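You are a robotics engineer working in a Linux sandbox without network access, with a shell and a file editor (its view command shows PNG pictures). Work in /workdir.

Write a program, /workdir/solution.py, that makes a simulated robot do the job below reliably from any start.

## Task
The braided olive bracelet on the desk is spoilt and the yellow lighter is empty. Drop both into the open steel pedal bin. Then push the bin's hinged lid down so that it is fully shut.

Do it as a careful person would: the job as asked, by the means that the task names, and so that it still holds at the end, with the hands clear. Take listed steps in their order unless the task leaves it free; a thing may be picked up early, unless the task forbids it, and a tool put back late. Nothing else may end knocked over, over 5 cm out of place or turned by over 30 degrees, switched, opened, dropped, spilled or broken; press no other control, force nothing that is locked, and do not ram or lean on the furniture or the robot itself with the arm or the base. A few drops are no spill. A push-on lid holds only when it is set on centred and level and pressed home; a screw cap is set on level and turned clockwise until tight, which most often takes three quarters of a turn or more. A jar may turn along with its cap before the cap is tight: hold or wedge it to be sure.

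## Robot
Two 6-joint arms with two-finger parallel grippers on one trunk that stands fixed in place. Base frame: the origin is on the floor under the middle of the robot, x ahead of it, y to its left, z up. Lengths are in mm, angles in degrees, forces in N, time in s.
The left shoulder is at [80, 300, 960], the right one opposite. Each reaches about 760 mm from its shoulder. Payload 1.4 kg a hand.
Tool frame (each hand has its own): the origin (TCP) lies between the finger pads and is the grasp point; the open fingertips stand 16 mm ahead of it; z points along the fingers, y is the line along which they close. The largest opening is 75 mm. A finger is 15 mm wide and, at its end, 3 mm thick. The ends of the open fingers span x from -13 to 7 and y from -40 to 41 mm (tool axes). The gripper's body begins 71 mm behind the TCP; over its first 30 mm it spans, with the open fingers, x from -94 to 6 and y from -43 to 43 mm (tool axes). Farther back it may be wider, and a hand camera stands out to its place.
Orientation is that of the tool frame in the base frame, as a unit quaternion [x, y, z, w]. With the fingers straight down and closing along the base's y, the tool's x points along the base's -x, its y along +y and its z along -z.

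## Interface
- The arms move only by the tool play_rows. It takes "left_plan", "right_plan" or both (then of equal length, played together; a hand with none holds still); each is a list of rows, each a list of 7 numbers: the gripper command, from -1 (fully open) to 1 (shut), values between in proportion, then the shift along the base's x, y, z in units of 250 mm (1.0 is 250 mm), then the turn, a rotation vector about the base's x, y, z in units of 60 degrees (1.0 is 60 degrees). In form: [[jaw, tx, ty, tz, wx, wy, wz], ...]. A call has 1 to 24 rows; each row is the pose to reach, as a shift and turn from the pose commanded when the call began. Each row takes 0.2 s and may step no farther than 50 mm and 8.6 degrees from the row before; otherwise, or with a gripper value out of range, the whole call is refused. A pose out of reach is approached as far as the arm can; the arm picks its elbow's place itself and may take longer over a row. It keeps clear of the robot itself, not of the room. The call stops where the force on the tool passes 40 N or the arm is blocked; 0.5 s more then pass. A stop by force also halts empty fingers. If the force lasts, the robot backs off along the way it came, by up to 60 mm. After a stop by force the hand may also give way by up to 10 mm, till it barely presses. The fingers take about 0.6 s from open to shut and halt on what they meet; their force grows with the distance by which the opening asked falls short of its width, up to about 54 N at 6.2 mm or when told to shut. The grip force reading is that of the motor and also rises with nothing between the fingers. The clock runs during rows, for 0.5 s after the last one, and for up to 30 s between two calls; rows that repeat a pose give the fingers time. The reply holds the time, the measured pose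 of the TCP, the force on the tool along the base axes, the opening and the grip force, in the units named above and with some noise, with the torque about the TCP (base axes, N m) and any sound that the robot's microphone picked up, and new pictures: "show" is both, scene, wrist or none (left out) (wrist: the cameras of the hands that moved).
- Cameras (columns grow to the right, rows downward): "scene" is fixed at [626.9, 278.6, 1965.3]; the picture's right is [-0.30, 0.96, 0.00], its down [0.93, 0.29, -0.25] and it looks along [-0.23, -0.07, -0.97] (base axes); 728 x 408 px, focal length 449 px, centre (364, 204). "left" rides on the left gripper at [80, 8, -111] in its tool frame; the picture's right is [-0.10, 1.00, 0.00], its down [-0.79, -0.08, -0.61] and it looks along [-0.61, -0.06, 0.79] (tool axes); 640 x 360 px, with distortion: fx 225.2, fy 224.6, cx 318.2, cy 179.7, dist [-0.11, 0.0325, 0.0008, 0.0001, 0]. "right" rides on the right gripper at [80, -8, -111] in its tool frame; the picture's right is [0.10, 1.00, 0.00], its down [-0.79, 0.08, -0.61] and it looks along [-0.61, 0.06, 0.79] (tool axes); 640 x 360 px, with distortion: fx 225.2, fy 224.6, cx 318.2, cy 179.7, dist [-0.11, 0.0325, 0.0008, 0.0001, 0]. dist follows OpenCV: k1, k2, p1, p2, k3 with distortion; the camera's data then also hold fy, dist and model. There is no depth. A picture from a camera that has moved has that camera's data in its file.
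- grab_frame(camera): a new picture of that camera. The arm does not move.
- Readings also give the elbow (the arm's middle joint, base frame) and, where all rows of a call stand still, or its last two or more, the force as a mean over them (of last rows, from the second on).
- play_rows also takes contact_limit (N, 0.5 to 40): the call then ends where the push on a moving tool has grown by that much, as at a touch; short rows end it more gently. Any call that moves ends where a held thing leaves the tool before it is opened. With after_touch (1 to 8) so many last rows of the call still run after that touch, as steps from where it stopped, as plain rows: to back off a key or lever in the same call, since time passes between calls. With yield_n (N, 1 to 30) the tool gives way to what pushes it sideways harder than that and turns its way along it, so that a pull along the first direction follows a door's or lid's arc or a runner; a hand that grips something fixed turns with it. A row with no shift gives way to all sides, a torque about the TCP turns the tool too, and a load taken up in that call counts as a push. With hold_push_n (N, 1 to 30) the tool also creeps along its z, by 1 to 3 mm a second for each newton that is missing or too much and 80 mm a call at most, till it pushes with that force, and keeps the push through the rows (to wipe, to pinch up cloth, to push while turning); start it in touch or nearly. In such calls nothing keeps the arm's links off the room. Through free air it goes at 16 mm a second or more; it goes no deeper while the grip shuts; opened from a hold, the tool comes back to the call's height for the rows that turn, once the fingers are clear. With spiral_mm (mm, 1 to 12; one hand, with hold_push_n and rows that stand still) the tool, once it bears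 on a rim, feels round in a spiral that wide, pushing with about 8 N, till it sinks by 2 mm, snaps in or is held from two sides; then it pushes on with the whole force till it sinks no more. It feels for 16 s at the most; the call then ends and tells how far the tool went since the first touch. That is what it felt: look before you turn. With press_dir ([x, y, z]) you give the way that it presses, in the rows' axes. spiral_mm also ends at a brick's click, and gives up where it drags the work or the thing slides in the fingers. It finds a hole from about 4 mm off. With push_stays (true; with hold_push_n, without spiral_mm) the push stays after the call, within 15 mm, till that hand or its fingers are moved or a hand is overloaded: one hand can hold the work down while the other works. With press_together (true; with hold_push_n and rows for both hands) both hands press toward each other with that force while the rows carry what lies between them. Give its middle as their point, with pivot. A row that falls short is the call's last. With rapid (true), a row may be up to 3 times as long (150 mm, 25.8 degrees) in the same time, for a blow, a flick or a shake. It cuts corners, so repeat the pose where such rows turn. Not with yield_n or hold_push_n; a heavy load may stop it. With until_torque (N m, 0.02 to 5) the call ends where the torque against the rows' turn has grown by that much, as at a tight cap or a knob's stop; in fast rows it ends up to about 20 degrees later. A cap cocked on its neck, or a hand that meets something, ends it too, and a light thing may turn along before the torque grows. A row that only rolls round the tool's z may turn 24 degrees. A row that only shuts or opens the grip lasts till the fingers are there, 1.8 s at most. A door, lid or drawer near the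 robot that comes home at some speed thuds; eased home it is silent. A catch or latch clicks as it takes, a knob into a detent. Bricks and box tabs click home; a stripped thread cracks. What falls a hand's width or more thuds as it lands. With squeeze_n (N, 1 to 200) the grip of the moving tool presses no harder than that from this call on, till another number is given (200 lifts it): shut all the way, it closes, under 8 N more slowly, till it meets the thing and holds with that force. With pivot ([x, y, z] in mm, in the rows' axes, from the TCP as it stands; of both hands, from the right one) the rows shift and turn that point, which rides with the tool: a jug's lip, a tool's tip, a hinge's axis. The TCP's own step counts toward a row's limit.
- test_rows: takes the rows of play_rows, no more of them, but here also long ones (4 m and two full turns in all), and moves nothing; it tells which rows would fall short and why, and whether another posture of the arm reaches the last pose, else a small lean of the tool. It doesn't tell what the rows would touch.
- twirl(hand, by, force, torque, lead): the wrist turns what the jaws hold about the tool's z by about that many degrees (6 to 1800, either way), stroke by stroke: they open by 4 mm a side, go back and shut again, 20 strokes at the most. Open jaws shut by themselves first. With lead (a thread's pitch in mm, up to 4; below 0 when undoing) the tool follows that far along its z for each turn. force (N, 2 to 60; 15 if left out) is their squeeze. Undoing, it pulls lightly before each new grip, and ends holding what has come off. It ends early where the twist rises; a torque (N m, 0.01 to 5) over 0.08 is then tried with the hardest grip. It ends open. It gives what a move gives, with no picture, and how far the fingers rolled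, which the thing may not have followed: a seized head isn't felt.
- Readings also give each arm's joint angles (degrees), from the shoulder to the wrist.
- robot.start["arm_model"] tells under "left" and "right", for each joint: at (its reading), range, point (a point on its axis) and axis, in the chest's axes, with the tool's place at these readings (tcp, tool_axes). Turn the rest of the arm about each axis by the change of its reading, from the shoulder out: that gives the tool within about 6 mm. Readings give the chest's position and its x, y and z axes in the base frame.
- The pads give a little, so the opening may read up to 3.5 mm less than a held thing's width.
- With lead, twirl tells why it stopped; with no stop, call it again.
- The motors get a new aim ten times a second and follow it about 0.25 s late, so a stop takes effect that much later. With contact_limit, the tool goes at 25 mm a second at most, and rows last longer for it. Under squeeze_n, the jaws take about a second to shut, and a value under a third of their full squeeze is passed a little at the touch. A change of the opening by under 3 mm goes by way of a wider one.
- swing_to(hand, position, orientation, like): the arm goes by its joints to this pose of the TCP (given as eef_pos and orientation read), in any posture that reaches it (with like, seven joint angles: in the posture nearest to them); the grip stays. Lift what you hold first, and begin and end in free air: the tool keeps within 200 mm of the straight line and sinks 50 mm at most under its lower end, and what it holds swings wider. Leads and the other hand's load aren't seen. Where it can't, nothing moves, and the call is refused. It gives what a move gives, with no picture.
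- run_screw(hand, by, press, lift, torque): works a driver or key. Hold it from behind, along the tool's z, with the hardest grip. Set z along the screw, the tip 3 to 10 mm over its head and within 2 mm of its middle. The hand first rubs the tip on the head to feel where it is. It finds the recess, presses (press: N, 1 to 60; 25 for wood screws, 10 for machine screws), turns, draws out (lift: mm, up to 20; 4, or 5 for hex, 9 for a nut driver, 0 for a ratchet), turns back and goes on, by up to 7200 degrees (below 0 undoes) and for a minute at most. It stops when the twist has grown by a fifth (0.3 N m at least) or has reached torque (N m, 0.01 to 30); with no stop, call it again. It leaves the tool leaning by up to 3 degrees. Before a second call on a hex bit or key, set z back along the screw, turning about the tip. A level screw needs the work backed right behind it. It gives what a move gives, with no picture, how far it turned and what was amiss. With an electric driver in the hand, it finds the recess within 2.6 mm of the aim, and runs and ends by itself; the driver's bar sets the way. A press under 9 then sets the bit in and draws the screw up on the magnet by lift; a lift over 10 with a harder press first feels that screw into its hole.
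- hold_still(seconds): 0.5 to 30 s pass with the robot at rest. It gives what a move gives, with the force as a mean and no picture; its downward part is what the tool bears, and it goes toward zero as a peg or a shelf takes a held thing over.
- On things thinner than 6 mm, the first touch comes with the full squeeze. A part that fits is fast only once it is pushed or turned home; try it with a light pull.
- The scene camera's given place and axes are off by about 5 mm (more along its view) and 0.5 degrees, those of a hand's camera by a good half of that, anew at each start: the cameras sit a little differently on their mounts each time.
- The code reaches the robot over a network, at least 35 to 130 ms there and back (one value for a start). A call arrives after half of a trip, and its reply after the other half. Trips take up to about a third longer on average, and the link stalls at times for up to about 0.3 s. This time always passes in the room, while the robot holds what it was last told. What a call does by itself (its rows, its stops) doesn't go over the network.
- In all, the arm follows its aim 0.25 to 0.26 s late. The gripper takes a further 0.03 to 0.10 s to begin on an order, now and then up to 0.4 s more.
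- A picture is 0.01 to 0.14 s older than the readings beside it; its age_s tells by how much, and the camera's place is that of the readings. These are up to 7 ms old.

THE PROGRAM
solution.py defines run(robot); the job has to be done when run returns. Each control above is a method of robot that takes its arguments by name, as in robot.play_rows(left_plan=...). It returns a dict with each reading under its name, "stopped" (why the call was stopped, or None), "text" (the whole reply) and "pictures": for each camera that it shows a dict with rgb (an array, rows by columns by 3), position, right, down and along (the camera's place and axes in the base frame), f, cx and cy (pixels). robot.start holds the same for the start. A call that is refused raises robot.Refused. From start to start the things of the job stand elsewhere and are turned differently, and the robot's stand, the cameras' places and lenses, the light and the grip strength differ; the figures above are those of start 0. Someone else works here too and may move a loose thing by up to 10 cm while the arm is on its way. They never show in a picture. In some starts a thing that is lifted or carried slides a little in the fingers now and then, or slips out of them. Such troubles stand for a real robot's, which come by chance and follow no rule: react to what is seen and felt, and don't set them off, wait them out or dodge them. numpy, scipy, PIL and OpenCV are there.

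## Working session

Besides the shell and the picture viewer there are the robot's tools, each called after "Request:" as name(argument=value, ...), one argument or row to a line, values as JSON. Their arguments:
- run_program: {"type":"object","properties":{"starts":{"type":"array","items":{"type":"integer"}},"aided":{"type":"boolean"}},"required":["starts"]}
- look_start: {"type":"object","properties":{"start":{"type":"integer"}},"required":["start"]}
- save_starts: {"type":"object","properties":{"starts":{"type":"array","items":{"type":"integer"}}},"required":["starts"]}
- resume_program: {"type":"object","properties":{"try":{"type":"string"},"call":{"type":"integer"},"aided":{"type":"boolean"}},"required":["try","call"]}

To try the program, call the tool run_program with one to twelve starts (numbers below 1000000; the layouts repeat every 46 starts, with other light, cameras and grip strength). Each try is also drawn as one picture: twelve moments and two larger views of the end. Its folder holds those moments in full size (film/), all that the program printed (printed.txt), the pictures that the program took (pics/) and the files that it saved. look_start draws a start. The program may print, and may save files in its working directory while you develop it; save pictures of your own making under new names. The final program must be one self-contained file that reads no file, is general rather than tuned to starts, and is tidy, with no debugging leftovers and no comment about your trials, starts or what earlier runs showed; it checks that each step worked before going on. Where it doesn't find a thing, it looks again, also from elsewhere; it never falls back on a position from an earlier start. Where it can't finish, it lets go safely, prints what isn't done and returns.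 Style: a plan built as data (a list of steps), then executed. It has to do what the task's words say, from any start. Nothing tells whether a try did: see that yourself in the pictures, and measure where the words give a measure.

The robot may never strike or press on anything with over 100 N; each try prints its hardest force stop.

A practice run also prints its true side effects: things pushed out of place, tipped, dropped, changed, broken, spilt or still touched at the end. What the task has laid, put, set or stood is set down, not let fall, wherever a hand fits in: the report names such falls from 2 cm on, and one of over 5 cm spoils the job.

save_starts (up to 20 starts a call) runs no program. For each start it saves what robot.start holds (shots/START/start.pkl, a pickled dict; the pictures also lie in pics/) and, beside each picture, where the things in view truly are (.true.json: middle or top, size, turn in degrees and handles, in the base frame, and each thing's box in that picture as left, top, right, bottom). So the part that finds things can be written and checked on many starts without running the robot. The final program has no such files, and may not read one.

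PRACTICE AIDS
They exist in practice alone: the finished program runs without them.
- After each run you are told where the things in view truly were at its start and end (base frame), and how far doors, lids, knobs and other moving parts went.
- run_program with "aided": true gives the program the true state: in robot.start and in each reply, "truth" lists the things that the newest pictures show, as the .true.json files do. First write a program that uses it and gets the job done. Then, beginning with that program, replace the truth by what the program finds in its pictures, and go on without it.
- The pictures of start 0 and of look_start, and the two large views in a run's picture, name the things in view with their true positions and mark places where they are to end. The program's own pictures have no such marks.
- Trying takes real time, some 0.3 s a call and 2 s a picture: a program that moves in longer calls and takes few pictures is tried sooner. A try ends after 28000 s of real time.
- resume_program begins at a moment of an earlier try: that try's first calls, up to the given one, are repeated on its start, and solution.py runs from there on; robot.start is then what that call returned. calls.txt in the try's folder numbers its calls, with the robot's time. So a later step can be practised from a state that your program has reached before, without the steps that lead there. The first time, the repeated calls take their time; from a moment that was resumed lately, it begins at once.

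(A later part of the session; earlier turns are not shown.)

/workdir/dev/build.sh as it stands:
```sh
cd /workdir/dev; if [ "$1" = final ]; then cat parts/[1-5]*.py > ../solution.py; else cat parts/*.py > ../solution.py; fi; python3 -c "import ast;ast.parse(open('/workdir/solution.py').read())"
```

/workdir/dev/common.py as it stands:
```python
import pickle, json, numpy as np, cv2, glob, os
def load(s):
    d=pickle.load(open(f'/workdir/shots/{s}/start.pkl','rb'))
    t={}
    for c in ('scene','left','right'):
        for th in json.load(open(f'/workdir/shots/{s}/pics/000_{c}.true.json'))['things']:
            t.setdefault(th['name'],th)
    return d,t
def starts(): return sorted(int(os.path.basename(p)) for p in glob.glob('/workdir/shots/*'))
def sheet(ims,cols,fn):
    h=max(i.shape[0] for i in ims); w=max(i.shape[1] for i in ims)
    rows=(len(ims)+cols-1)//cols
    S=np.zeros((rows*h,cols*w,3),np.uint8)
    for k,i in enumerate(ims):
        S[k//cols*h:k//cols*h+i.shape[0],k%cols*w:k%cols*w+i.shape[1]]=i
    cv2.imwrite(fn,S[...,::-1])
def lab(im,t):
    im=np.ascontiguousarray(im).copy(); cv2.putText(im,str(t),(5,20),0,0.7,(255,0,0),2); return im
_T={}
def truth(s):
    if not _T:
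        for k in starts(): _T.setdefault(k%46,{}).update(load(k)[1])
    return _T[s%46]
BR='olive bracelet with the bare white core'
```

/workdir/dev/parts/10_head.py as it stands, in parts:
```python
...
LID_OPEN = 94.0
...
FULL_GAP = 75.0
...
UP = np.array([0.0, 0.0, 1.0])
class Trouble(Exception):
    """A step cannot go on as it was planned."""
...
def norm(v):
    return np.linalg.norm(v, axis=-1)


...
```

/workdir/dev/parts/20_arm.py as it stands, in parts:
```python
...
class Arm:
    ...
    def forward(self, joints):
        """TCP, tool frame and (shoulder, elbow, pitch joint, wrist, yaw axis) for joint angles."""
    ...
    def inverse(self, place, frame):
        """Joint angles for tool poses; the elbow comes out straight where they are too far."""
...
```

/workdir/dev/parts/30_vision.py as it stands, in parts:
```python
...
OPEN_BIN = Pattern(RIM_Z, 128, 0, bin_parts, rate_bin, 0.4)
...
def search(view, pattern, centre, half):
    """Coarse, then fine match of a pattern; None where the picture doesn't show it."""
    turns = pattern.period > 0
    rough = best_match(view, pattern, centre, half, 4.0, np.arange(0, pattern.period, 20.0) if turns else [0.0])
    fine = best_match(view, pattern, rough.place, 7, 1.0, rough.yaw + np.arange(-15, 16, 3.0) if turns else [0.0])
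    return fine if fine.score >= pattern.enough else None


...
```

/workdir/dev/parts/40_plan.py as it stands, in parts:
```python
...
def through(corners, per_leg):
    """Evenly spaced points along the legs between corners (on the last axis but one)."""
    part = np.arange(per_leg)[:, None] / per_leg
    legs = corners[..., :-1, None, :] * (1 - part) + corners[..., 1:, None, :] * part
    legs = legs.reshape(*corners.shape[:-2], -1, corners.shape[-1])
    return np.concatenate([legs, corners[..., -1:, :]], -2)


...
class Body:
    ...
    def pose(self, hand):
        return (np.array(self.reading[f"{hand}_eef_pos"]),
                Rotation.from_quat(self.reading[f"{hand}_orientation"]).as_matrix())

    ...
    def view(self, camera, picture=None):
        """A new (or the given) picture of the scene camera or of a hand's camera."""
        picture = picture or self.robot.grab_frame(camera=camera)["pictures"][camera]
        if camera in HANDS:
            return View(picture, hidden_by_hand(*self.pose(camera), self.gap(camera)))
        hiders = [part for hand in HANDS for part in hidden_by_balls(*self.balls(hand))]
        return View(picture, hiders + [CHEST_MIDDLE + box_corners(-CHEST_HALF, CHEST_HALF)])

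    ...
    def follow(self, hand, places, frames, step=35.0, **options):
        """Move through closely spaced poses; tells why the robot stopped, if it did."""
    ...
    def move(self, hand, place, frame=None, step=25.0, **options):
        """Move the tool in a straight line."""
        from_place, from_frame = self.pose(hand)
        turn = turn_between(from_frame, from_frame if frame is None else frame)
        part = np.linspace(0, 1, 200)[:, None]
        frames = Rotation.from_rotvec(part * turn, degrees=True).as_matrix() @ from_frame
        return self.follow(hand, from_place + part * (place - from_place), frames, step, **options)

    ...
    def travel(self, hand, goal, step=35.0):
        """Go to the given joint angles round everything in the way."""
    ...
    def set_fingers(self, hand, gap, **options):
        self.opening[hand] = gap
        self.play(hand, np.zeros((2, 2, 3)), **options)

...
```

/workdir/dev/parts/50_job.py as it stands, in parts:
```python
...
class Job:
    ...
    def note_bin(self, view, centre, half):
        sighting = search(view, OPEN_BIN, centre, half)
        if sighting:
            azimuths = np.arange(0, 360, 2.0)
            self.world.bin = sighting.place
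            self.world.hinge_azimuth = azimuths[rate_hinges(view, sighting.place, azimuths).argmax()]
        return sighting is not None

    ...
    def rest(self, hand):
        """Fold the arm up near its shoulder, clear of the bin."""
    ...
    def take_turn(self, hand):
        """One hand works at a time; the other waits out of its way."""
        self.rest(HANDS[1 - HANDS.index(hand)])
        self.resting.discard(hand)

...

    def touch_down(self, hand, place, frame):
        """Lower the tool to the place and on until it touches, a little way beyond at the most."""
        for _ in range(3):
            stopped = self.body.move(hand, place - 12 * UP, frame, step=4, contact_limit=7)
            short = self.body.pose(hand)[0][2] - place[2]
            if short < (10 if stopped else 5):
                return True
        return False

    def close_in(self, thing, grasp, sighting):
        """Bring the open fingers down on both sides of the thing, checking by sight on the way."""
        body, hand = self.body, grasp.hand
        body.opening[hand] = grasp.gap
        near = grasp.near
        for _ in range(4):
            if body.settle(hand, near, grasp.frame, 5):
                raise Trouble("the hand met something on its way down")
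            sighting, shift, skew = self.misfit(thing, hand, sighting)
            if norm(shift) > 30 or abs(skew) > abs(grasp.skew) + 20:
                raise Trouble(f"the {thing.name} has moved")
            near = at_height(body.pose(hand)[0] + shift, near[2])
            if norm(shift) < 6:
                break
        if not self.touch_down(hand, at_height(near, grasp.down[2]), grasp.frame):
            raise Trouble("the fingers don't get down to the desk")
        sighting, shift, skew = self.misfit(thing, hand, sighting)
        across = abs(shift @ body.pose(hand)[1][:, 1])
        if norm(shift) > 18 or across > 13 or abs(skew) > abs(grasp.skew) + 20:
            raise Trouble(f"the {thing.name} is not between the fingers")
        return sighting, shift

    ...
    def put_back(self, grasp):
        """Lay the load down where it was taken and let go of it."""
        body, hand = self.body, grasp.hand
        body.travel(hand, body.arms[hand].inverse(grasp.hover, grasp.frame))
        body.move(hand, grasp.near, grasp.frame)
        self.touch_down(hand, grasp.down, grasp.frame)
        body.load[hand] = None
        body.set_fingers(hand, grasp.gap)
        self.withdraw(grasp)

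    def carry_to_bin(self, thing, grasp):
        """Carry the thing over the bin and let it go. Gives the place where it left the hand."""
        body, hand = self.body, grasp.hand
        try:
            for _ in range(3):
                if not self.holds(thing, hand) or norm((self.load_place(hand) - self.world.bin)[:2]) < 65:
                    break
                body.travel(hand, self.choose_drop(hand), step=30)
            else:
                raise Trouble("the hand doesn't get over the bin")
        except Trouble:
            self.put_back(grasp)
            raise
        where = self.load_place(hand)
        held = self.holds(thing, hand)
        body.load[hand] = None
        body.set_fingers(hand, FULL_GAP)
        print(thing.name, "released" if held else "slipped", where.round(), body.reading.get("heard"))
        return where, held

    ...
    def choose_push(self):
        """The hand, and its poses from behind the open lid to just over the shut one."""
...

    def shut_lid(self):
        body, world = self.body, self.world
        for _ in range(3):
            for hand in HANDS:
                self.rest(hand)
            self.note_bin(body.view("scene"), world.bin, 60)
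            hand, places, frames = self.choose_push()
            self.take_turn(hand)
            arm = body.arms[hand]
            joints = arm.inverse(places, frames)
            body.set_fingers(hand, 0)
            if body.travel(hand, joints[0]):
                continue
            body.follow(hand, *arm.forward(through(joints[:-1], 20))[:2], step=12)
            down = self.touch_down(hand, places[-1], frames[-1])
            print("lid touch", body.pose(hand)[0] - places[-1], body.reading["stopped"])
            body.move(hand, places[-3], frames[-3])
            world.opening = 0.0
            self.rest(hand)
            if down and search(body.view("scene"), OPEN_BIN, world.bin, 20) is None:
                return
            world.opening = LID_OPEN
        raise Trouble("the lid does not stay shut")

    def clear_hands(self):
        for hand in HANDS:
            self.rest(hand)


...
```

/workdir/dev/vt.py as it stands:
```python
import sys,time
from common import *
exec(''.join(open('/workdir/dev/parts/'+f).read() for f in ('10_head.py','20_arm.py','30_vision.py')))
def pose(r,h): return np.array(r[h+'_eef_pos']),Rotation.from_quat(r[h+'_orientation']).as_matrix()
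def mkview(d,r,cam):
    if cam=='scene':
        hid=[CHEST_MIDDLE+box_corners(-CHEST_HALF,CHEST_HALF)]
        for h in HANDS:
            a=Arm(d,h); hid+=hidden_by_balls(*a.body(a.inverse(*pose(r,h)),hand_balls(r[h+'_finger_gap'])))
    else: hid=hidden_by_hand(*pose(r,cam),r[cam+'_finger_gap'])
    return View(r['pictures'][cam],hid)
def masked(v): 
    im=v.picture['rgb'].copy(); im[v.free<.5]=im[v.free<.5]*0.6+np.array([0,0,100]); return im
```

```bash
cd /workdir/dev; python3 - <<'E'
from PIL import Image
ims=[]
for s in (2,5,0,26,3,28):
    im=Image.open(f'../shots/{s}/pics/000_scene.png').convert('RGB') if __import__('os').path.exists(f'../shots/{s}/pics/000_scene.png') else None
    ims.append(im)
W=Image.new('RGB',(728*2,408*3))
for i,im in enumerate(ims): W.paste(im,((i%2)*728,(i//2)*408))
W.save('../view/a.png')
E
```

```text
(no output)
```

View /workdir/view/a.png

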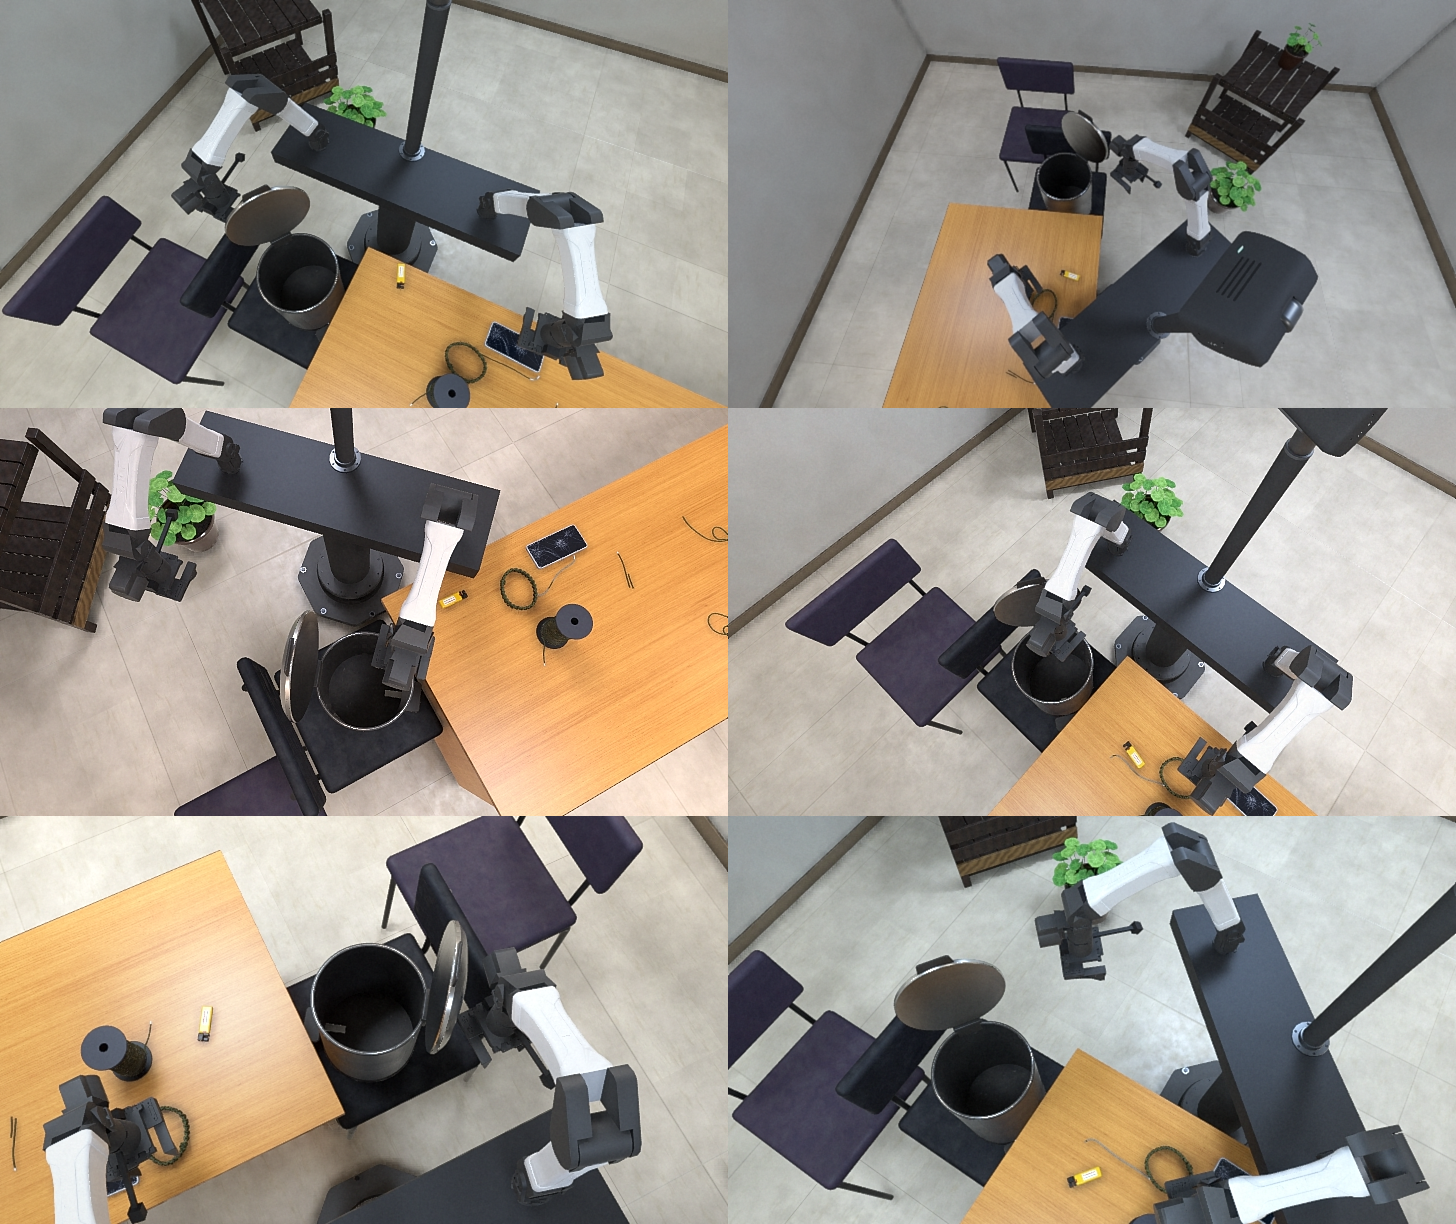

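```bash
cd /workdir/dev; python3 - <<'E'
from vt import *
ims=[]
for s in (2,28,3):
    d,t=load(s)
    a=cv2.resize(d['pictures']['scene']['rgb'],None,fx=1,fy=1); b=d['pictures']['right']['rgb']
    g=lambda im:(255*(im/255.)**0.55).astype(np.uint8)
    ims+= [g(a),g(b)]
    print(s,{k:(v.get('middle') or v.get('top'),v.get('size')) for k,v in t.items() if 'bin' in k})
sheet(ims,2,'../view/a.png')
E
```

```text
2 {'pedal bin': (None, [250.0, 250.0, 345.0]), 'pedal bin lid': (None, None)}
28 {'pedal bin': (None, [250.0, 250.0, 345.0]), 'pedal bin lid': (None, None)}
3 {'pedal bin': (None, [250.0, 250.0, 345.0]), 'pedal bin lid': (None, None)}
```

View /workdir/view/a.png

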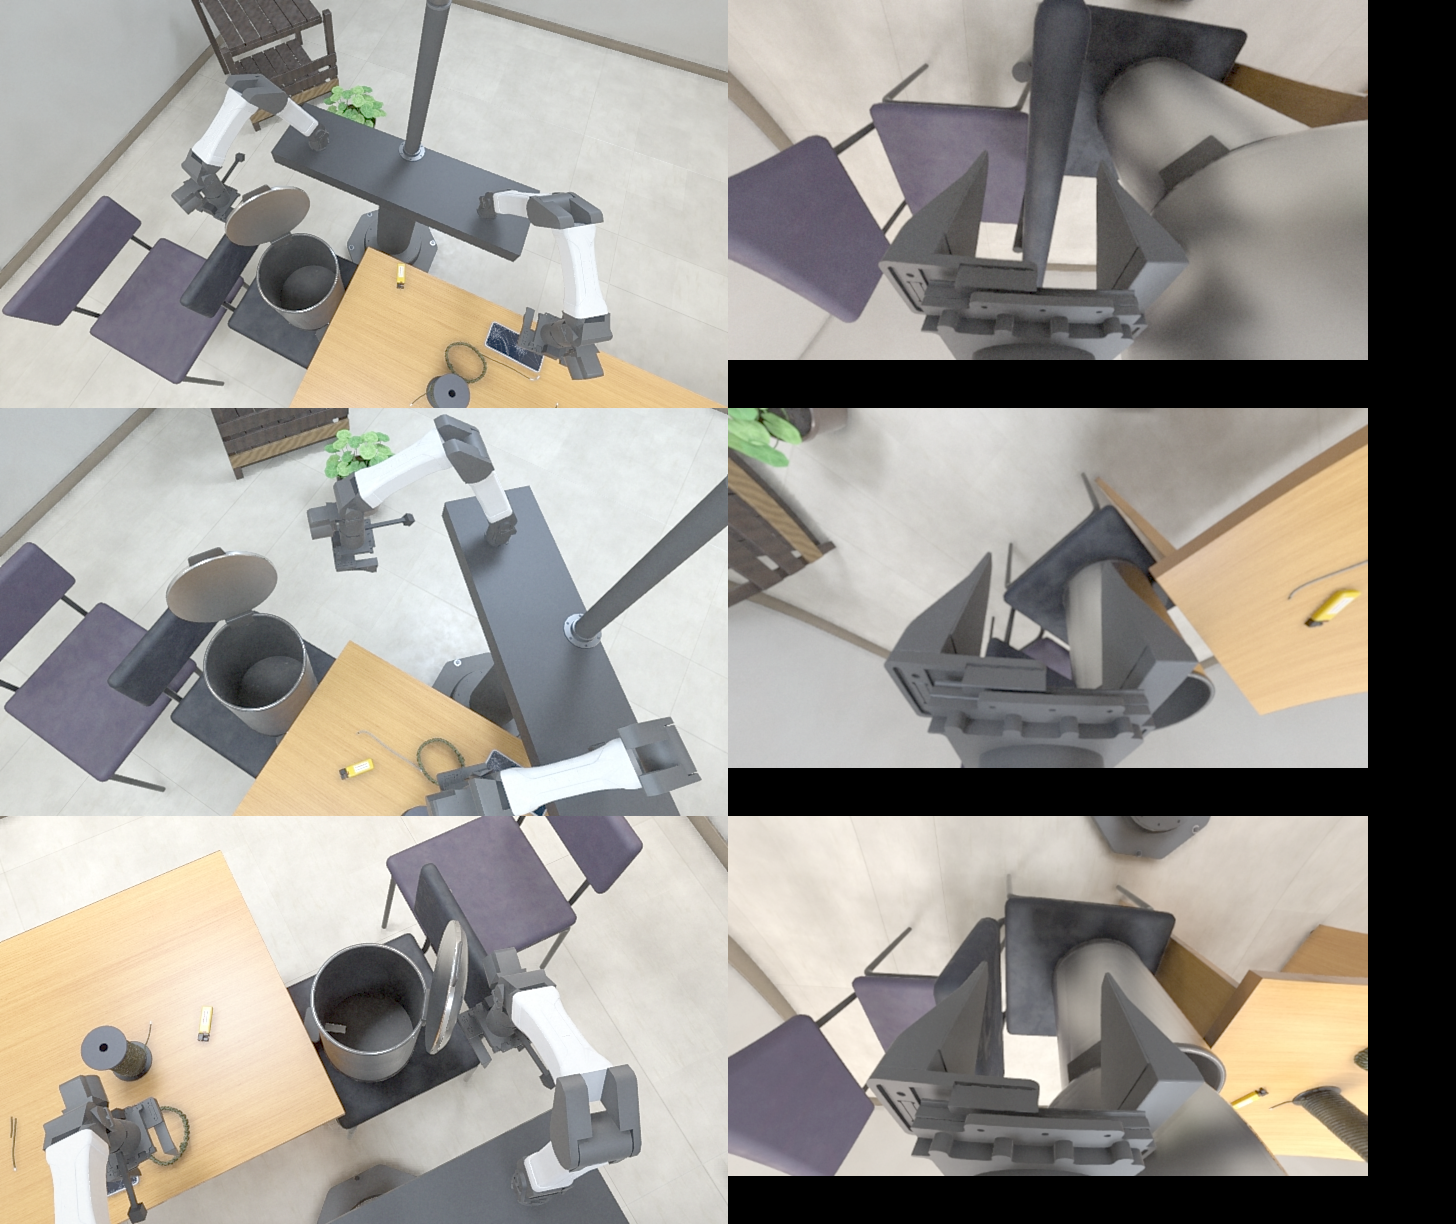

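```bash
cd /workdir/dev; python3 - <<'E'
from vt import *
def ray(p,u,v):
    K=np.array([[p['f'],0,p['cx']],[0,p.get('fy',p['f']),p['cy']],[0,0,1]])
    x,y=cv2.undistortPoints(np.array([[[u,v]]],float),K,np.array(p.get('dist',np.zeros(5)),float))[0,0]
    return np.array(p['along'])+x*np.array(p['right'])+y*np.array(p['down'])
d,t=load(2); s=d['pictures']['scene']; w=d['pictures']['right']
n=np.cross(ray(w,333,20),ray(w,311,260))
for uv in ((187,296),(205,267),(222,242)):
    r=ray(s,*uv); k=(np.array(w['position'])-s['position'])@n/(r@n); print(s['position']+k*r)
print(t['pedal bin'])
# second estimate: same corner from different starts, in the bin/desk frame
for st,uv in ((2,(186,298)),(28,(113,277)),(3,(428,52)),(0,(243,256)),(26,(215,257))):
    d,t=load(st); s=d['pictures']['scene']; r=ray(s,*uv)
    T=truth(st); b=np.array(T['pedal bin']['centre'] if 'centre' in T['pedal bin'] else list(T['pedal bin'].values())[1])
    sp=[v for k,v in T.items() if k=='olive spool'][0]
    print(st,[round(float(norm((s['position']+r*(z-s['position'][2])/r[2]-b)[:2]))) for z in (780,820,860,900)])
E
```

```text
[ 688.31133263 -396.94851783  814.38843084]
[ 594.27044157 -399.81855868  818.97513817]
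[ 505.25907314 -402.09683863  815.91139315]
{'name': 'pedal bin', 'centre': [480.0, -150.0, 652.0], 'size': [250.0, 250.0, 345.0], 'yaw': 145.0, 'tilt': 0, 'foot_top_z': [480.0, 825.0], 'box': [256, 231, 345, 331]}
2 [340, 324, 309, 294]
28 [357, 338, 320, 302]
3 [363, 339, 315, 291]
0 [312, 300, 289, 278]
26 [346, 330, 315, 299]
```

```bash
cd /workdir/dev; python3 - <<'E'
p='parts/50_job.py'; s=open(p).read()
old=s[s.index("    def touch_down("):s.index("    def close_in(")]
new='''    def touch_down(self, hand, place, frame):
        """Aim a little below the place, so that the soft joints rest the fingertips lightly on it."""
        for limit in (15, 22, 30):
            self.body.move(hand, place - 8 * UP, frame, step=5, contact_limit=limit)
            if self.body.pose(hand)[0][2] < place[2] + 7:
                return True
        return False

'''
s=s.replace(old,new)
old=s[s.index("    def shut_lid("):s.index("    def clear_hands(")]
new='''    def shut_lid(self):
        body, world = self.body, self.world
        for _ in range(3):
            self.clear_hands()
            is_open = self.note_bin(body.view("scene"), world.bin, 60)
            world.opening = LID_OPEN
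            hand, places, frames = self.choose_push()
            self.take_turn(hand)
            arm = body.arms[hand]
            joints = arm.inverse(places, frames)
            body.set_fingers(hand, 0)
            if body.travel(hand, joints[0]):
                continue
            body.follow(hand, *arm.forward(through(joints[:-1], 20))[:2], step=12)
            down = self.touch_down(hand, places[-1], frames[-1])
            print("lid touch", (body.pose(hand)[0] - places[-1]).round(), body.reading["stopped"])
            body.move(hand, places[-3], frames[-3])
            world.opening = 0.0
            self.rest(hand)
            if down and search(body.view("scene"), OPEN_BIN, world.bin, 20) is None:
                return
        raise Trouble("the lid does not stay shut")

'''
s=s.replace(old,new)
s=s.replace('''        body.load[hand] = None
        body.set_fingers(hand, FULL_GAP)
''','''        body.load[hand] = None
        body.view(hand)
        body.set_fingers(hand, FULL_GAP)
        heard = body.reading.get("heard")
        body.view(hand)
''').replace('where.round(), body.reading.get("heard"))','where.round(), heard, "lean", np.degrees(np.arccos(-body.pose(hand)[1][2, 2])).round())')
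open(p,'w').write(s)
E
bash build.sh
```

```text
(no output)
```

Request:
run_program(
  starts=[0,1,5,26],
  aided=true,
)

```text
start 0: the program ran to its end; ended at 122 s after 71 calls; force stops 0; side effects: none; picture: runs/010_start0/film.png
truly, at the start (base frame, mm): olive bracelet with the bare white core middle [143.0, 563.0, 760.0], turned -137.0 degrees; pedal bin middle [516.0, 233.0, 652.0], turned -170.0 degrees; yellow lighter middle [223.0, 398.0, 756.0], turned -48.0 degrees; pedal bin lid middle [542.0, 88.0, 954.0], turned to 94.0 degrees (shut 0.0, open 94.0); pedal middle [490.0, 381.0, 519.0], turned to -0.0 degrees (shut 0.0, open 6.0); loose spool end middle [291.0, 668.0, 755.0]; olive spool middle [233.0, 682.0, 818.0], turned -45.0 degrees; black chair middle [575.0, 200.0, 414.0], turned -135.0 degrees
truly, at the end (base frame, mm): olive bracelet with the bare white core middle [526.0, 273.0, 513.0], turned 164.0 degrees; pedal bin middle [516.0, 233.0, 652.0], turned -170.0 degrees; yellow lighter middle [535.0, 268.0, 519.0], turned -77.0 degrees; pedal bin lid middle [516.0, 234.0, 843.0], turned to -0.0 degrees (shut 0.0, open 94.0); olive spool middle [233.0, 682.0, 818.0], turned -45.0 degrees; loose spool end middle [291.0, 668.0, 755.0]; cracked phone middle [-17.0, 640.0, 754.0], turned -47.0 degrees
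truly, parts that move: pedal bin lid turns from 0 (shut) to 94 (open) degrees: 94 at the start, -0 to 94 on the way, -0 at the end; pedal turns from 0 (shut) to 6 (open) degrees: -0 at the start, -0 to -0 on the way, -0 at the end; lighter button slides from 0 (shut) to 4 (open) mm: -0 at the start, -0 to -0 on the way, -0 at the end
224, 916] gap 0.0 F[-7, -11, 0]  ['heard:thud']
  #43 t=66 r n=3 shut_lid [468, 240, 882] gap 0.0 F[-7, -9, 1]  []
  #44 t=68 r n=6 move<touch_down<shut_lid [471, 253, 875] gap 0.0 F[-6, -8, 1]  []
  #45 t=69 r n=5 move<touch_down<shut_lid [471, 254, 874] gap 0.0 F[-2, -4, 4]  []
  #46 t=71 r n=5 move<touch_down<shut_lid [469, 256, 872] gap 0.0 F[2, 3, 4]  []
lid touch [ 2. 12. 10.] None
  #47 t=72 r n=2 move<shut_lid [462, 220, 876] gap 0.0 F[5, 8, 2]  []
  #48 t=76 r n=18 travel<rest<shut_lid [287, -322, 928] gap 0.0 F[4, 0, 1]  []
  #49 t=77 r n=2 move<settle<travel [286, -304, 958] gap 0.0 F[-1, -2, -3]  []
  #50 grab_frame {'camera': 'scene'} view<shut_lid
     see bin [518.0, 247.0, 825.0] 0 0.00
  #51 t=79 r n=2 set_fingers<shut_lid [287, -304, 958] gap 0.0 F[0, -1, -3]  []
  #52 t=82 r n=15 travel<shut_lid [510, 12, 969] gap 0.0 F[1, 0, 0]  []
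  #53 t=87 r n=20 shut_lid [471, 224, 915] gap 0.0 F[-7, -8, 0]  []
  #54 t=88 r n=3 shut_lid [468, 239, 882] gap 0.0 F[-6, -7, 0]  []
  #55 t=90 r n=6 move<touch_down<shut_lid [472, 254, 875] gap 0.0 F[-8, -11, 3]  []
  #56 t=92 r n=5 move<touch_down<shut_lid [471, 255, 874] gap 0.0 F[-2, -2, 4]  []
  #57 t=93 r n=5 move<touch_down<shut_lid [470, 255, 873] gap 0.0 F[3, 4, 5]  []
lid touch [ 3. 11. 11.] None
  #58 t=94 r n=2 move<shut_lid [462, 222, 875] gap 0.0 F[5, 8, 1]  []
  #59 t=98 r n=18 travel<rest<shut_lid [288, -321, 931] gap 0.0 F[2, 1, 2]  []
  #60 t=100 r n=2 move<settle<travel [287, -305, 957] gap 0.0 F[1, -2, -2]  []
  #61 grab_frame {'camera': 'scene'} view<shut_lid
     see bin [518.0, 247.0, 825.0] 0 0.00
  #62 t=101 r n=2 set_fingers<shut_lid [287, -304, 957] gap 0.0 F[0, 0, -2]  []
  #63 t=105 r n=15 travel<shut_lid [506, 12, 971] gap 0.0 F[0, -1, 3]  []
  #64 t=109 r n=20 shut_lid [472, 224, 912] gap 0.0 F[-4, -7, -2]  []
  #65 t=110 r n=3 shut_lid [467, 239, 883] gap 0.0 F[-6, -9, 0]  []
  #66 t=112 r n=6 move<touch_down<shut_lid [473, 250, 876] gap 0.0 F[-8, -9, 4]  []
  #67 t=114 r n=5 move<touch_down<shut_lid [470, 258, 874] gap 0.0 F[-1, -1, 4]  []
  #68 t=116 r n=5 move<touch_down<shut_lid [469, 258, 872] gap 0.0 F[-1, 0, 5]  []
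lid touch [ 2. 14.  9.] None
  #69 t=116 r n=2 move<shut_lid [460, 223, 875] gap 0.0 F[6, 9, 1]  []
  #70 t=121 r n=18 travel<rest<shut_lid [292, -327, 927] gap 0.0 F[4, 1, 1]  []
  #71 t=122 r n=2 move<settle<travel [285, -302, 958] gap 0.0 F[0, -1, -3]  []
Stopped: the lid does not stay shut.
Not done: push the bin's lid shut; take the hands clear.
cpu 11

start 1: the program ran to its end; ended at 156 s after 115 calls; force stops 0; side effects: none; picture: runs/010_start1/film.png
truly, at the start (base frame, mm): olive bracelet with the bare white core middle [614.0, 458.0, 760.0], turned -37.0 degrees; pedal bin middle [530.0, -200.0, 652.0], turned 145.0 degrees; yellow lighter middle [654.0, 61.0, 756.0], turned 55.0 degrees; pedal bin lid middle [445.0, -321.0, 954.0], turned to 94.0 degrees (shut 0.0, open 94.0); cracked phone middle [441.0, 465.0, 754.0], turned -92.0 degrees; bracelet tail middle [513.0, 477.0, 752.0]; cord offcut middle [587.0, 597.0, 752.0]; cord offcut middle [624.0, 593.0, 752.0]; olive spool middle [647.0, 317.0, 818.0], turned -90.0 degrees; loose spool end middle [678.0, 267.0, 755.0]
truly, at the end (base frame, mm): olive bracelet with the bare white core middle [511.0, -141.0, 512.0], turned -161.0 degrees; pedal bin middle [530.0, -200.0, 652.0], turned 145.0 degrees; yellow lighter middle [502.0, -216.0, 510.0], turned 154.0 degrees; pedal bin lid middle [531.0, -199.0, 843.0], turned to -0.0 degrees (shut 0.0, open 94.0); cracked phone middle [441.0, 465.0, 754.0], turned -92.0 degrees; olive spool middle [647.0, 317.0, 818.0], turned -90.0 degrees; loose spool end middle [678.0, 267.0, 755.0]
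truly, parts that move: pedal bin lid turns from 0 (shut) to 94 (open) degrees: 94 at the start, -0 to 94 on the way, -0 at the end; phone side key slides from 0 (shut) to 2 (open) mm: -0 at the start, -0 to -0 on the way, -0 at the end; pedal turns from 0 (shut) to 6 (open) degrees: -0 at the start, -0 to -0 on the way, -0 at the end; lighter button slides from 0 (shut) to 4 (open) mm: -0 at the start, -0 to -0 on the way, -0 at the end
163, 892] gap 0.0 F[-8, -3, -2]  []
  #88 t=104 r n=7 move<touch_down<shut_lid [564, -161, 887] gap 0.0 F[-7, -3, 6]  []
  #89 t=106 r n=6 move<touch_down<shut_lid [564, -161, 885] gap 0.0 F[-10, -3, 14]  []
  #90 t=107 r n=5 move<touch_down<shut_lid [564, -160, 883] gap 0.0 F[-3, -3, 22]  []
lid touch [ 1. -2. 14.] None
  #91 t=108 r n=2 move<shut_lid [561, -165, 887] gap 0.0 F[3, 2, 12]  []
  #92 t=111 r n=13 travel<rest<shut_lid [250, -419, 924] gap 0.0 F[4, -2, 0]  []
  #93 t=112 r n=2 move<settle<travel [256, -414, 956] gap 0.0 F[-1, -2, -2]  []
  #94 grab_frame {'camera': 'scene'} view<shut_lid
     see bin [543.0, -193.0, 825.0] 0 0.00
  #95 t=114 r n=2 set_fingers<shut_lid [256, -414, 956] gap 0.0 F[-1, -2, -2]  []
  #96 t=117 r n=14 travel<shut_lid [407, -385, 1003] gap 0.0 F[0, 2, -1]  []
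  #97 t=122 r n=20 shut_lid [536, -200, 961] gap 0.0 F[-8, -2, -3]  []
  #98 t=124 r n=7 shut_lid [559, -163, 894] gap 0.0 F[-3, -2, -2]  []
  #99 t=126 r n=7 move<touch_down<shut_lid [564, -161, 886] gap 0.0 F[-12, -3, 6]  []
  #100 t=128 r n=6 move<touch_down<shut_lid [564, -160, 885] gap 0.0 F[2, -1, 18]  []
  #101 t=129 r n=5 move<touch_down<shut_lid [565, -160, 883] gap 0.0 F[-3, -2, 23]  []
lid touch [ 1. -1. 14.] None
  #102 t=130 r n=2 move<shut_lid [562, -165, 887] gap 0.0 F[4, 0, 10]  []
  #103 t=133 r n=13 travel<rest<shut_lid [250, -420, 922] gap 0.0 F[4, -2, 1]  []
  #104 t=134 r n=2 move<settle<travel [255, -414, 957] gap 0.0 F[-1, -1, -2]  []
  #105 grab_frame {'camera': 'scene'} view<shut_lid
     see bin [543.0, -193.0, 825.0] 0 0.00
  #106 t=136 r n=2 set_fingers<shut_lid [255, -414, 957] gap 0.0 F[-1, 0, -1]  []
  #107 t=139 r n=14 travel<shut_lid [407, -384, 1006] gap 0.0 F[0, 1, 1]  []
  #108 t=144 r n=20 shut_lid [534, -200, 960] gap 0.0 F[-4, -1, -2]  []
  #109 t=145 r n=7 shut_lid [561, -164, 894] gap 0.0 F[-10, -3, -2]  []
  #110 t=147 r n=7 move<touch_down<shut_lid [564, -161, 886] gap 0.0 F[-7, -3, 6]  []
  #111 t=149 r n=6 move<touch_down<shut_lid [564, -160, 885] gap 0.0 F[-4, -3, 16]  []
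  #112 t=151 r n=5 move<touch_down<shut_lid [565, -160, 883] gap 0.0 F[-3, -3, 24]  []
lid touch [ 1. -1. 14.] None
  #113 t=152 r n=2 move<shut_lid [562, -165, 887] gap 0.0 F[2, 0, 11]  []
  #114 t=155 r n=13 travel<rest<shut_lid [249, -419, 921] gap 0.0 F[5, -3, 1]  []
  #115 t=156 r n=2 move<settle<travel [255, -415, 957] gap 0.0 F[0, -1, -2]  []
Stopped: the lid does not stay shut.
Not done: push the bin's lid shut; take the hands clear.
cpu 16

start 5: the program ran to its end; ended at 153 s after 88 calls; force stops 0; side effects: none; picture: runs/010_start5/film.png
truly, at the start (base frame, mm): olive bracelet with the bare white core middle [281.0, 277.0, 760.0], turned -45.0 degrees; pedal bin middle [658.0, -120.0, 652.0], turned -170.0 degrees; yellow lighter middle [308.0, 128.0, 756.0], turned -148.0 degrees; pedal bin lid middle [684.0, -266.0, 954.0], turned to 94.0 degrees (shut 0.0, open 94.0); olive spool middle [375.0, 328.0, 818.0], turned -45.0 degrees; bracelet tail middle [168.0, 330.0, 752.0]; lighter button middle [335.0, 152.0, 755.0], slid to -0.0 (shut 0.0, open 4.0); cracked phone middle [125.0, 287.0, 754.0], turned -47.0 degrees; cord offcut middle [134.0, 484.0, 752.0]
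truly, at the end (base frame, mm): olive bracelet with the bare white core middle [699.0, -164.0, 513.0], turned -136.0 degrees; pedal bin middle [658.0, -120.0, 652.0], turned -170.0 degrees; yellow lighter middle [720.0, -81.0, 520.0], turned -136.0 degrees; pedal bin lid middle [658.0, -119.0, 843.0], turned to -0.0 degrees (shut 0.0, open 94.0); olive spool middle [375.0, 328.0, 818.0], turned -45.0 degrees; loose spool end middle [432.0, 315.0, 755.0]; cracked phone middle [125.0, 287.0, 754.0], turned -47.0 degrees; cord offcut middle [134.0, 484.0, 752.0]
truly, parts that move: pedal bin lid turns from 0 (shut) to 94 (open) degrees: 94 at the start, -0 to 94 on the way, -0 at the end; lighter button slides from 0 (shut) to 4 (open) mm: -0 at the start, -0 to -0 on the way, -0 at the end; phone side key slides from 0 (shut) to 2 (open) mm: -0 at the start, -0 to -0 on the way, -0 at the end; pedal turns from 0 (shut) to 6 (open) degrees: -0 at the start, -0 to -0 on the way, -0 at the end
[625, -34, 878] gap 0.0 F[-5, -2, 6]  []
  #63 t=99 r n=7 move<touch_down<shut_lid [625, -32, 876] gap 0.0 F[-3, 2, 9]  []
lid touch [15. 16. 14.] None
  #64 t=100 r n=3 move<shut_lid [600, -69, 883] gap 0.0 F[6, 7, 4]  []
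  #65 t=103 r n=12 travel<rest<shut_lid [264, -335, 924] gap 0.0 F[4, 1, 1]  []
  #66 t=104 r n=3 move<settle<travel [284, -304, 956] gap 0.0 F[0, -2, -1]  []
  #67 grab_frame {'camera': 'scene'} view<shut_lid
     see bin [604.0, -148.0, 825.0] 0 0.06
  #68 t=106 r n=2 set_fingers<shut_lid [285, -303, 956] gap 0.0 F[0, -1, -1]  []
  #69 t=110 r n=13 travel<shut_lid [659, -342, 1038] gap 0.0 F[-12, 3, -4]  []
  #70 t=115 r n=20 shut_lid [625, -120, 994] gap 0.0 F[-4, -2, 0]  []
  #71 t=118 r n=11 shut_lid [610, -54, 887] gap 0.0 F[-8, -4, 0]  []
  #72 t=120 r n=7 move<touch_down<shut_lid [617, -48, 885] gap 0.0 F[5, 2, 2] stopped in row 7 (right hand): the force on the tool changed by as much as was asked; the commanded pose now l []
  #73 t=122 r n=7 move<touch_down<shut_lid [619, -42, 882] gap 0.0 F[-5, -3, 3]  []
  #74 t=124 r n=7 move<touch_down<shut_lid [624, -35, 878] gap 0.0 F[0, 1, 7]  []
lid touch [13. 14. 17.] None
  #75 t=125 r n=3 move<shut_lid [602, -69, 885] gap 0.0 F[8, 5, 2]  []
  #76 t=128 r n=12 travel<rest<shut_lid [279, -318, 946] gap 0.0 F[5, 1, 2]  []
  #77 t=128 r n=1 move<settle<travel [284, -303, 958] gap 0.0 F[0, -1, -1]  []
  #78 grab_frame {'camera': 'scene'} view<shut_lid
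     see bin [604.0, -148.0, 825.0] 0 0.06
  #79 t=130 r n=2 set_fingers<shut_lid [284, -303, 958] gap 0.0 F[1, -2, -2]  []
  #80 t=134 r n=13 travel<shut_lid [659, -342, 1036] gap 0.0 F[2, -1, 1]  []
  #81 t=139 r n=20 shut_lid [624, -122, 994] gap 0.0 F[-2, -2, 2]  []
  #82 t=142 r n=11 shut_lid [612, -53, 892] gap 0.0 F[-1, -1, 1]  []
  #83 t=144 r n=8 move<touch_down<shut_lid [616, -49, 885] gap 0.0 F[1, 1, 0] stopped in row 7 (right hand): the force on the tool changed by as much as was asked; the commanded pose now l []
  #84 t=146 r n=7 move<touch_down<shut_lid [620, -42, 882] gap 0.0 F[0, 0, 4]  []
  #85 t=148 r n=7 move<touch_down<shut_lid [624, -34, 878] gap 0.0 F[-2, 0, 6]  []
lid touch [13. 14. 17.] None
  #86 t=149 r n=3 move<shut_lid [601, -68, 885] gap 0.0 F[1, 2, 2]  []
  #87 t=152 r n=12 travel<rest<shut_lid [278, -317, 947] gap 0.0 F[4, 1, 1]  []
  #88 t=152 r n=1 move<settle<travel [284, -303, 957] gap 0.0 F[0, -1, -2]  []
Stopped: the lid does not stay shut.
Not done: push the bin's lid shut; take the hands clear.
cpu 26

start 26: the program ran to its end; ended at 136 s after 81 calls; force stops 0; side effects: none; picture: runs/010_start26/film.png
truly, at the start (base frame, mm): olive bracelet with the bare white core middle [473.0, 292.0, 760.0], turned 101.0 degrees; pedal bin middle [480.0, -200.0, 652.0], turned 145.0 degrees; yellow lighter middle [514.0, 153.0, 756.0], turned 77.0 degrees; pedal bin lid middle [395.0, -321.0, 954.0], turned to 94.0 degrees (shut 0.0, open 94.0); cracked phone middle [391.0, 465.0, 754.0], turned -92.0 degrees; olive spool middle [597.0, 317.0, 818.0], turned -90.0 degrees; bracelet tail middle [542.0, 188.0, 752.0]; lighter button middle [512.0, 117.0, 755.0], slid to -0.0 (shut 0.0, open 4.0);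 loose spool end middle [628.0, 267.0, 755.0]; cord offcut middle [537.0, 597.0, 752.0]; cord offcut middle [574.0, 593.0, 752.0]; black chair middle [498.0, -265.0, 414.0], turned -180.0 degrees; pedal middle [566.0, -77.0, 519.0], turned to -0.0 degrees (shut 0.0, open 6.0)
truly, at the end (base frame, mm): olive bracelet with the bare white core middle [420.0, -195.0, 514.0], turned 100.0 degrees; pedal bin middle [480.0, -200.0, 652.0], turned 145.0 degrees; yellow lighter middle [518.0, -287.0, 510.0], turned 25.0 degrees; pedal bin lid middle [481.0, -199.0, 843.0], turned to -0.0 degrees (shut 0.0, open 94.0); cracked phone middle [391.0, 465.0, 754.0], turned -92.0 degrees; olive spool middle [597.0, 317.0, 818.0], turned -90.0 degrees
truly, parts that move: pedal bin lid turns from 0 (shut) to 94 (open) degrees: 94 at the start, -0 to 94 on the way, -0 at the end; lighter button slides from 0 (shut) to 4 (open) mm: -0 at the start, -0 to -0 on the way, -0 at the end; pedal turns from 0 (shut) to 6 (open) degrees: -0 at the start, -0 to -0 on the way, -0 at the end
53 t=82 r n=7 shut_lid [502, -165, 894] gap 0.0 F[-12, -4, -2]  []
  #54 t=84 r n=7 move<touch_down<shut_lid [504, -162, 881] gap 0.0 F[-7, -3, 5]  []
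  #55 t=86 r n=4 move<touch_down<shut_lid [504, -162, 881] gap 0.0 F[-10, -4, 11]  []
  #56 t=87 r n=4 move<touch_down<shut_lid [504, -161, 880] gap 0.0 F[-5, -2, 19]  []
lid touch [-1. -1. 11.] None
  #57 t=88 r n=2 move<shut_lid [502, -166, 880] gap 0.0 F[5, 2, 6]  []
  #58 t=91 r n=14 travel<rest<shut_lid [219, -469, 946] gap 0.0 F[2, 0, 0]  []
  #59 t=92 r n=1 move<settle<travel [218, -461, 957] gap 0.0 F[0, -2, -2]  []
  #60 grab_frame {'camera': 'scene'} view<shut_lid
     see bin [481.0, -195.0, 825.0] 0 0.00
  #61 t=94 r n=2 set_fingers<shut_lid [218, -461, 957] gap 0.0 F[-1, -2, -2]  []
  #62 t=98 r n=16 travel<shut_lid [339, -386, 1002] gap 0.0 F[1, -2, 0]  []
  #63 t=102 r n=20 shut_lid [473, -199, 962] gap 0.0 F[-4, -3, -2]  []
  #64 t=104 r n=7 shut_lid [502, -164, 896] gap 0.0 F[-8, -3, -1]  []
  #65 t=106 r n=7 move<touch_down<shut_lid [504, -162, 882] gap 0.0 F[-7, -2, 6]  []
  #66 t=108 r n=4 move<touch_down<shut_lid [504, -162, 881] gap 0.0 F[-5, -2, 14]  []
  #67 t=109 r n=4 move<touch_down<shut_lid [504, -162, 880] gap 0.0 F[-9, -4, 19]  []
lid touch [-1. -1. 11.] None
  #68 t=110 r n=2 move<shut_lid [502, -166, 880] gap 0.0 F[3, 2, 5]  []
  #69 t=113 r n=14 travel<rest<shut_lid [221, -470, 945] gap 0.0 F[5, -3, 2]  []
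  #70 t=114 r n=1 move<settle<travel [219, -460, 957] gap 0.0 F[1, -3, 0]  []
  #71 grab_frame {'camera': 'scene'} view<shut_lid
     see bin [481.0, -195.0, 825.0] 0 0.00
  #72 t=116 r n=2 set_fingers<shut_lid [219, -460, 957] gap 0.0 F[1, -1, -1]  []
  #73 t=120 r n=16 travel<shut_lid [338, -384, 1001] gap 0.0 F[0, -4, 1]  []
  #74 t=124 r n=20 shut_lid [473, -199, 964] gap 0.0 F[-8, -2, -3]  []
  #75 t=126 r n=7 shut_lid [502, -166, 894] gap 0.0 F[-3, -2, 2]  []
  #76 t=128 r n=7 move<touch_down<shut_lid [503, -162, 882] gap 0.0 F[-5, -3, 6]  []
  #77 t=130 r n=4 move<touch_down<shut_lid [504, -162, 881] gap 0.0 F[-7, -3, 13]  []
  #78 t=131 r n=4 move<touch_down<shut_lid [504, -162, 880] gap 0.0 F[-7, -4, 19]  []
lid touch [-1. -1. 10.] None
  #79 t=132 r n=2 move<shut_lid [502, -166, 880] gap 0.0 F[6, 2, 5]  []
  #80 t=135 r n=14 travel<rest<shut_lid [220, -466, 944] gap 0.0 F[4, -2, 0]  []
  #81 t=136 r n=1 move<settle<travel [218, -460, 956] gap 0.0 F[-2, -1, -4]  []
Stopped: the lid does not stay shut.
Not done: push the bin's lid shut; take the hands clear.
cpu 19
```

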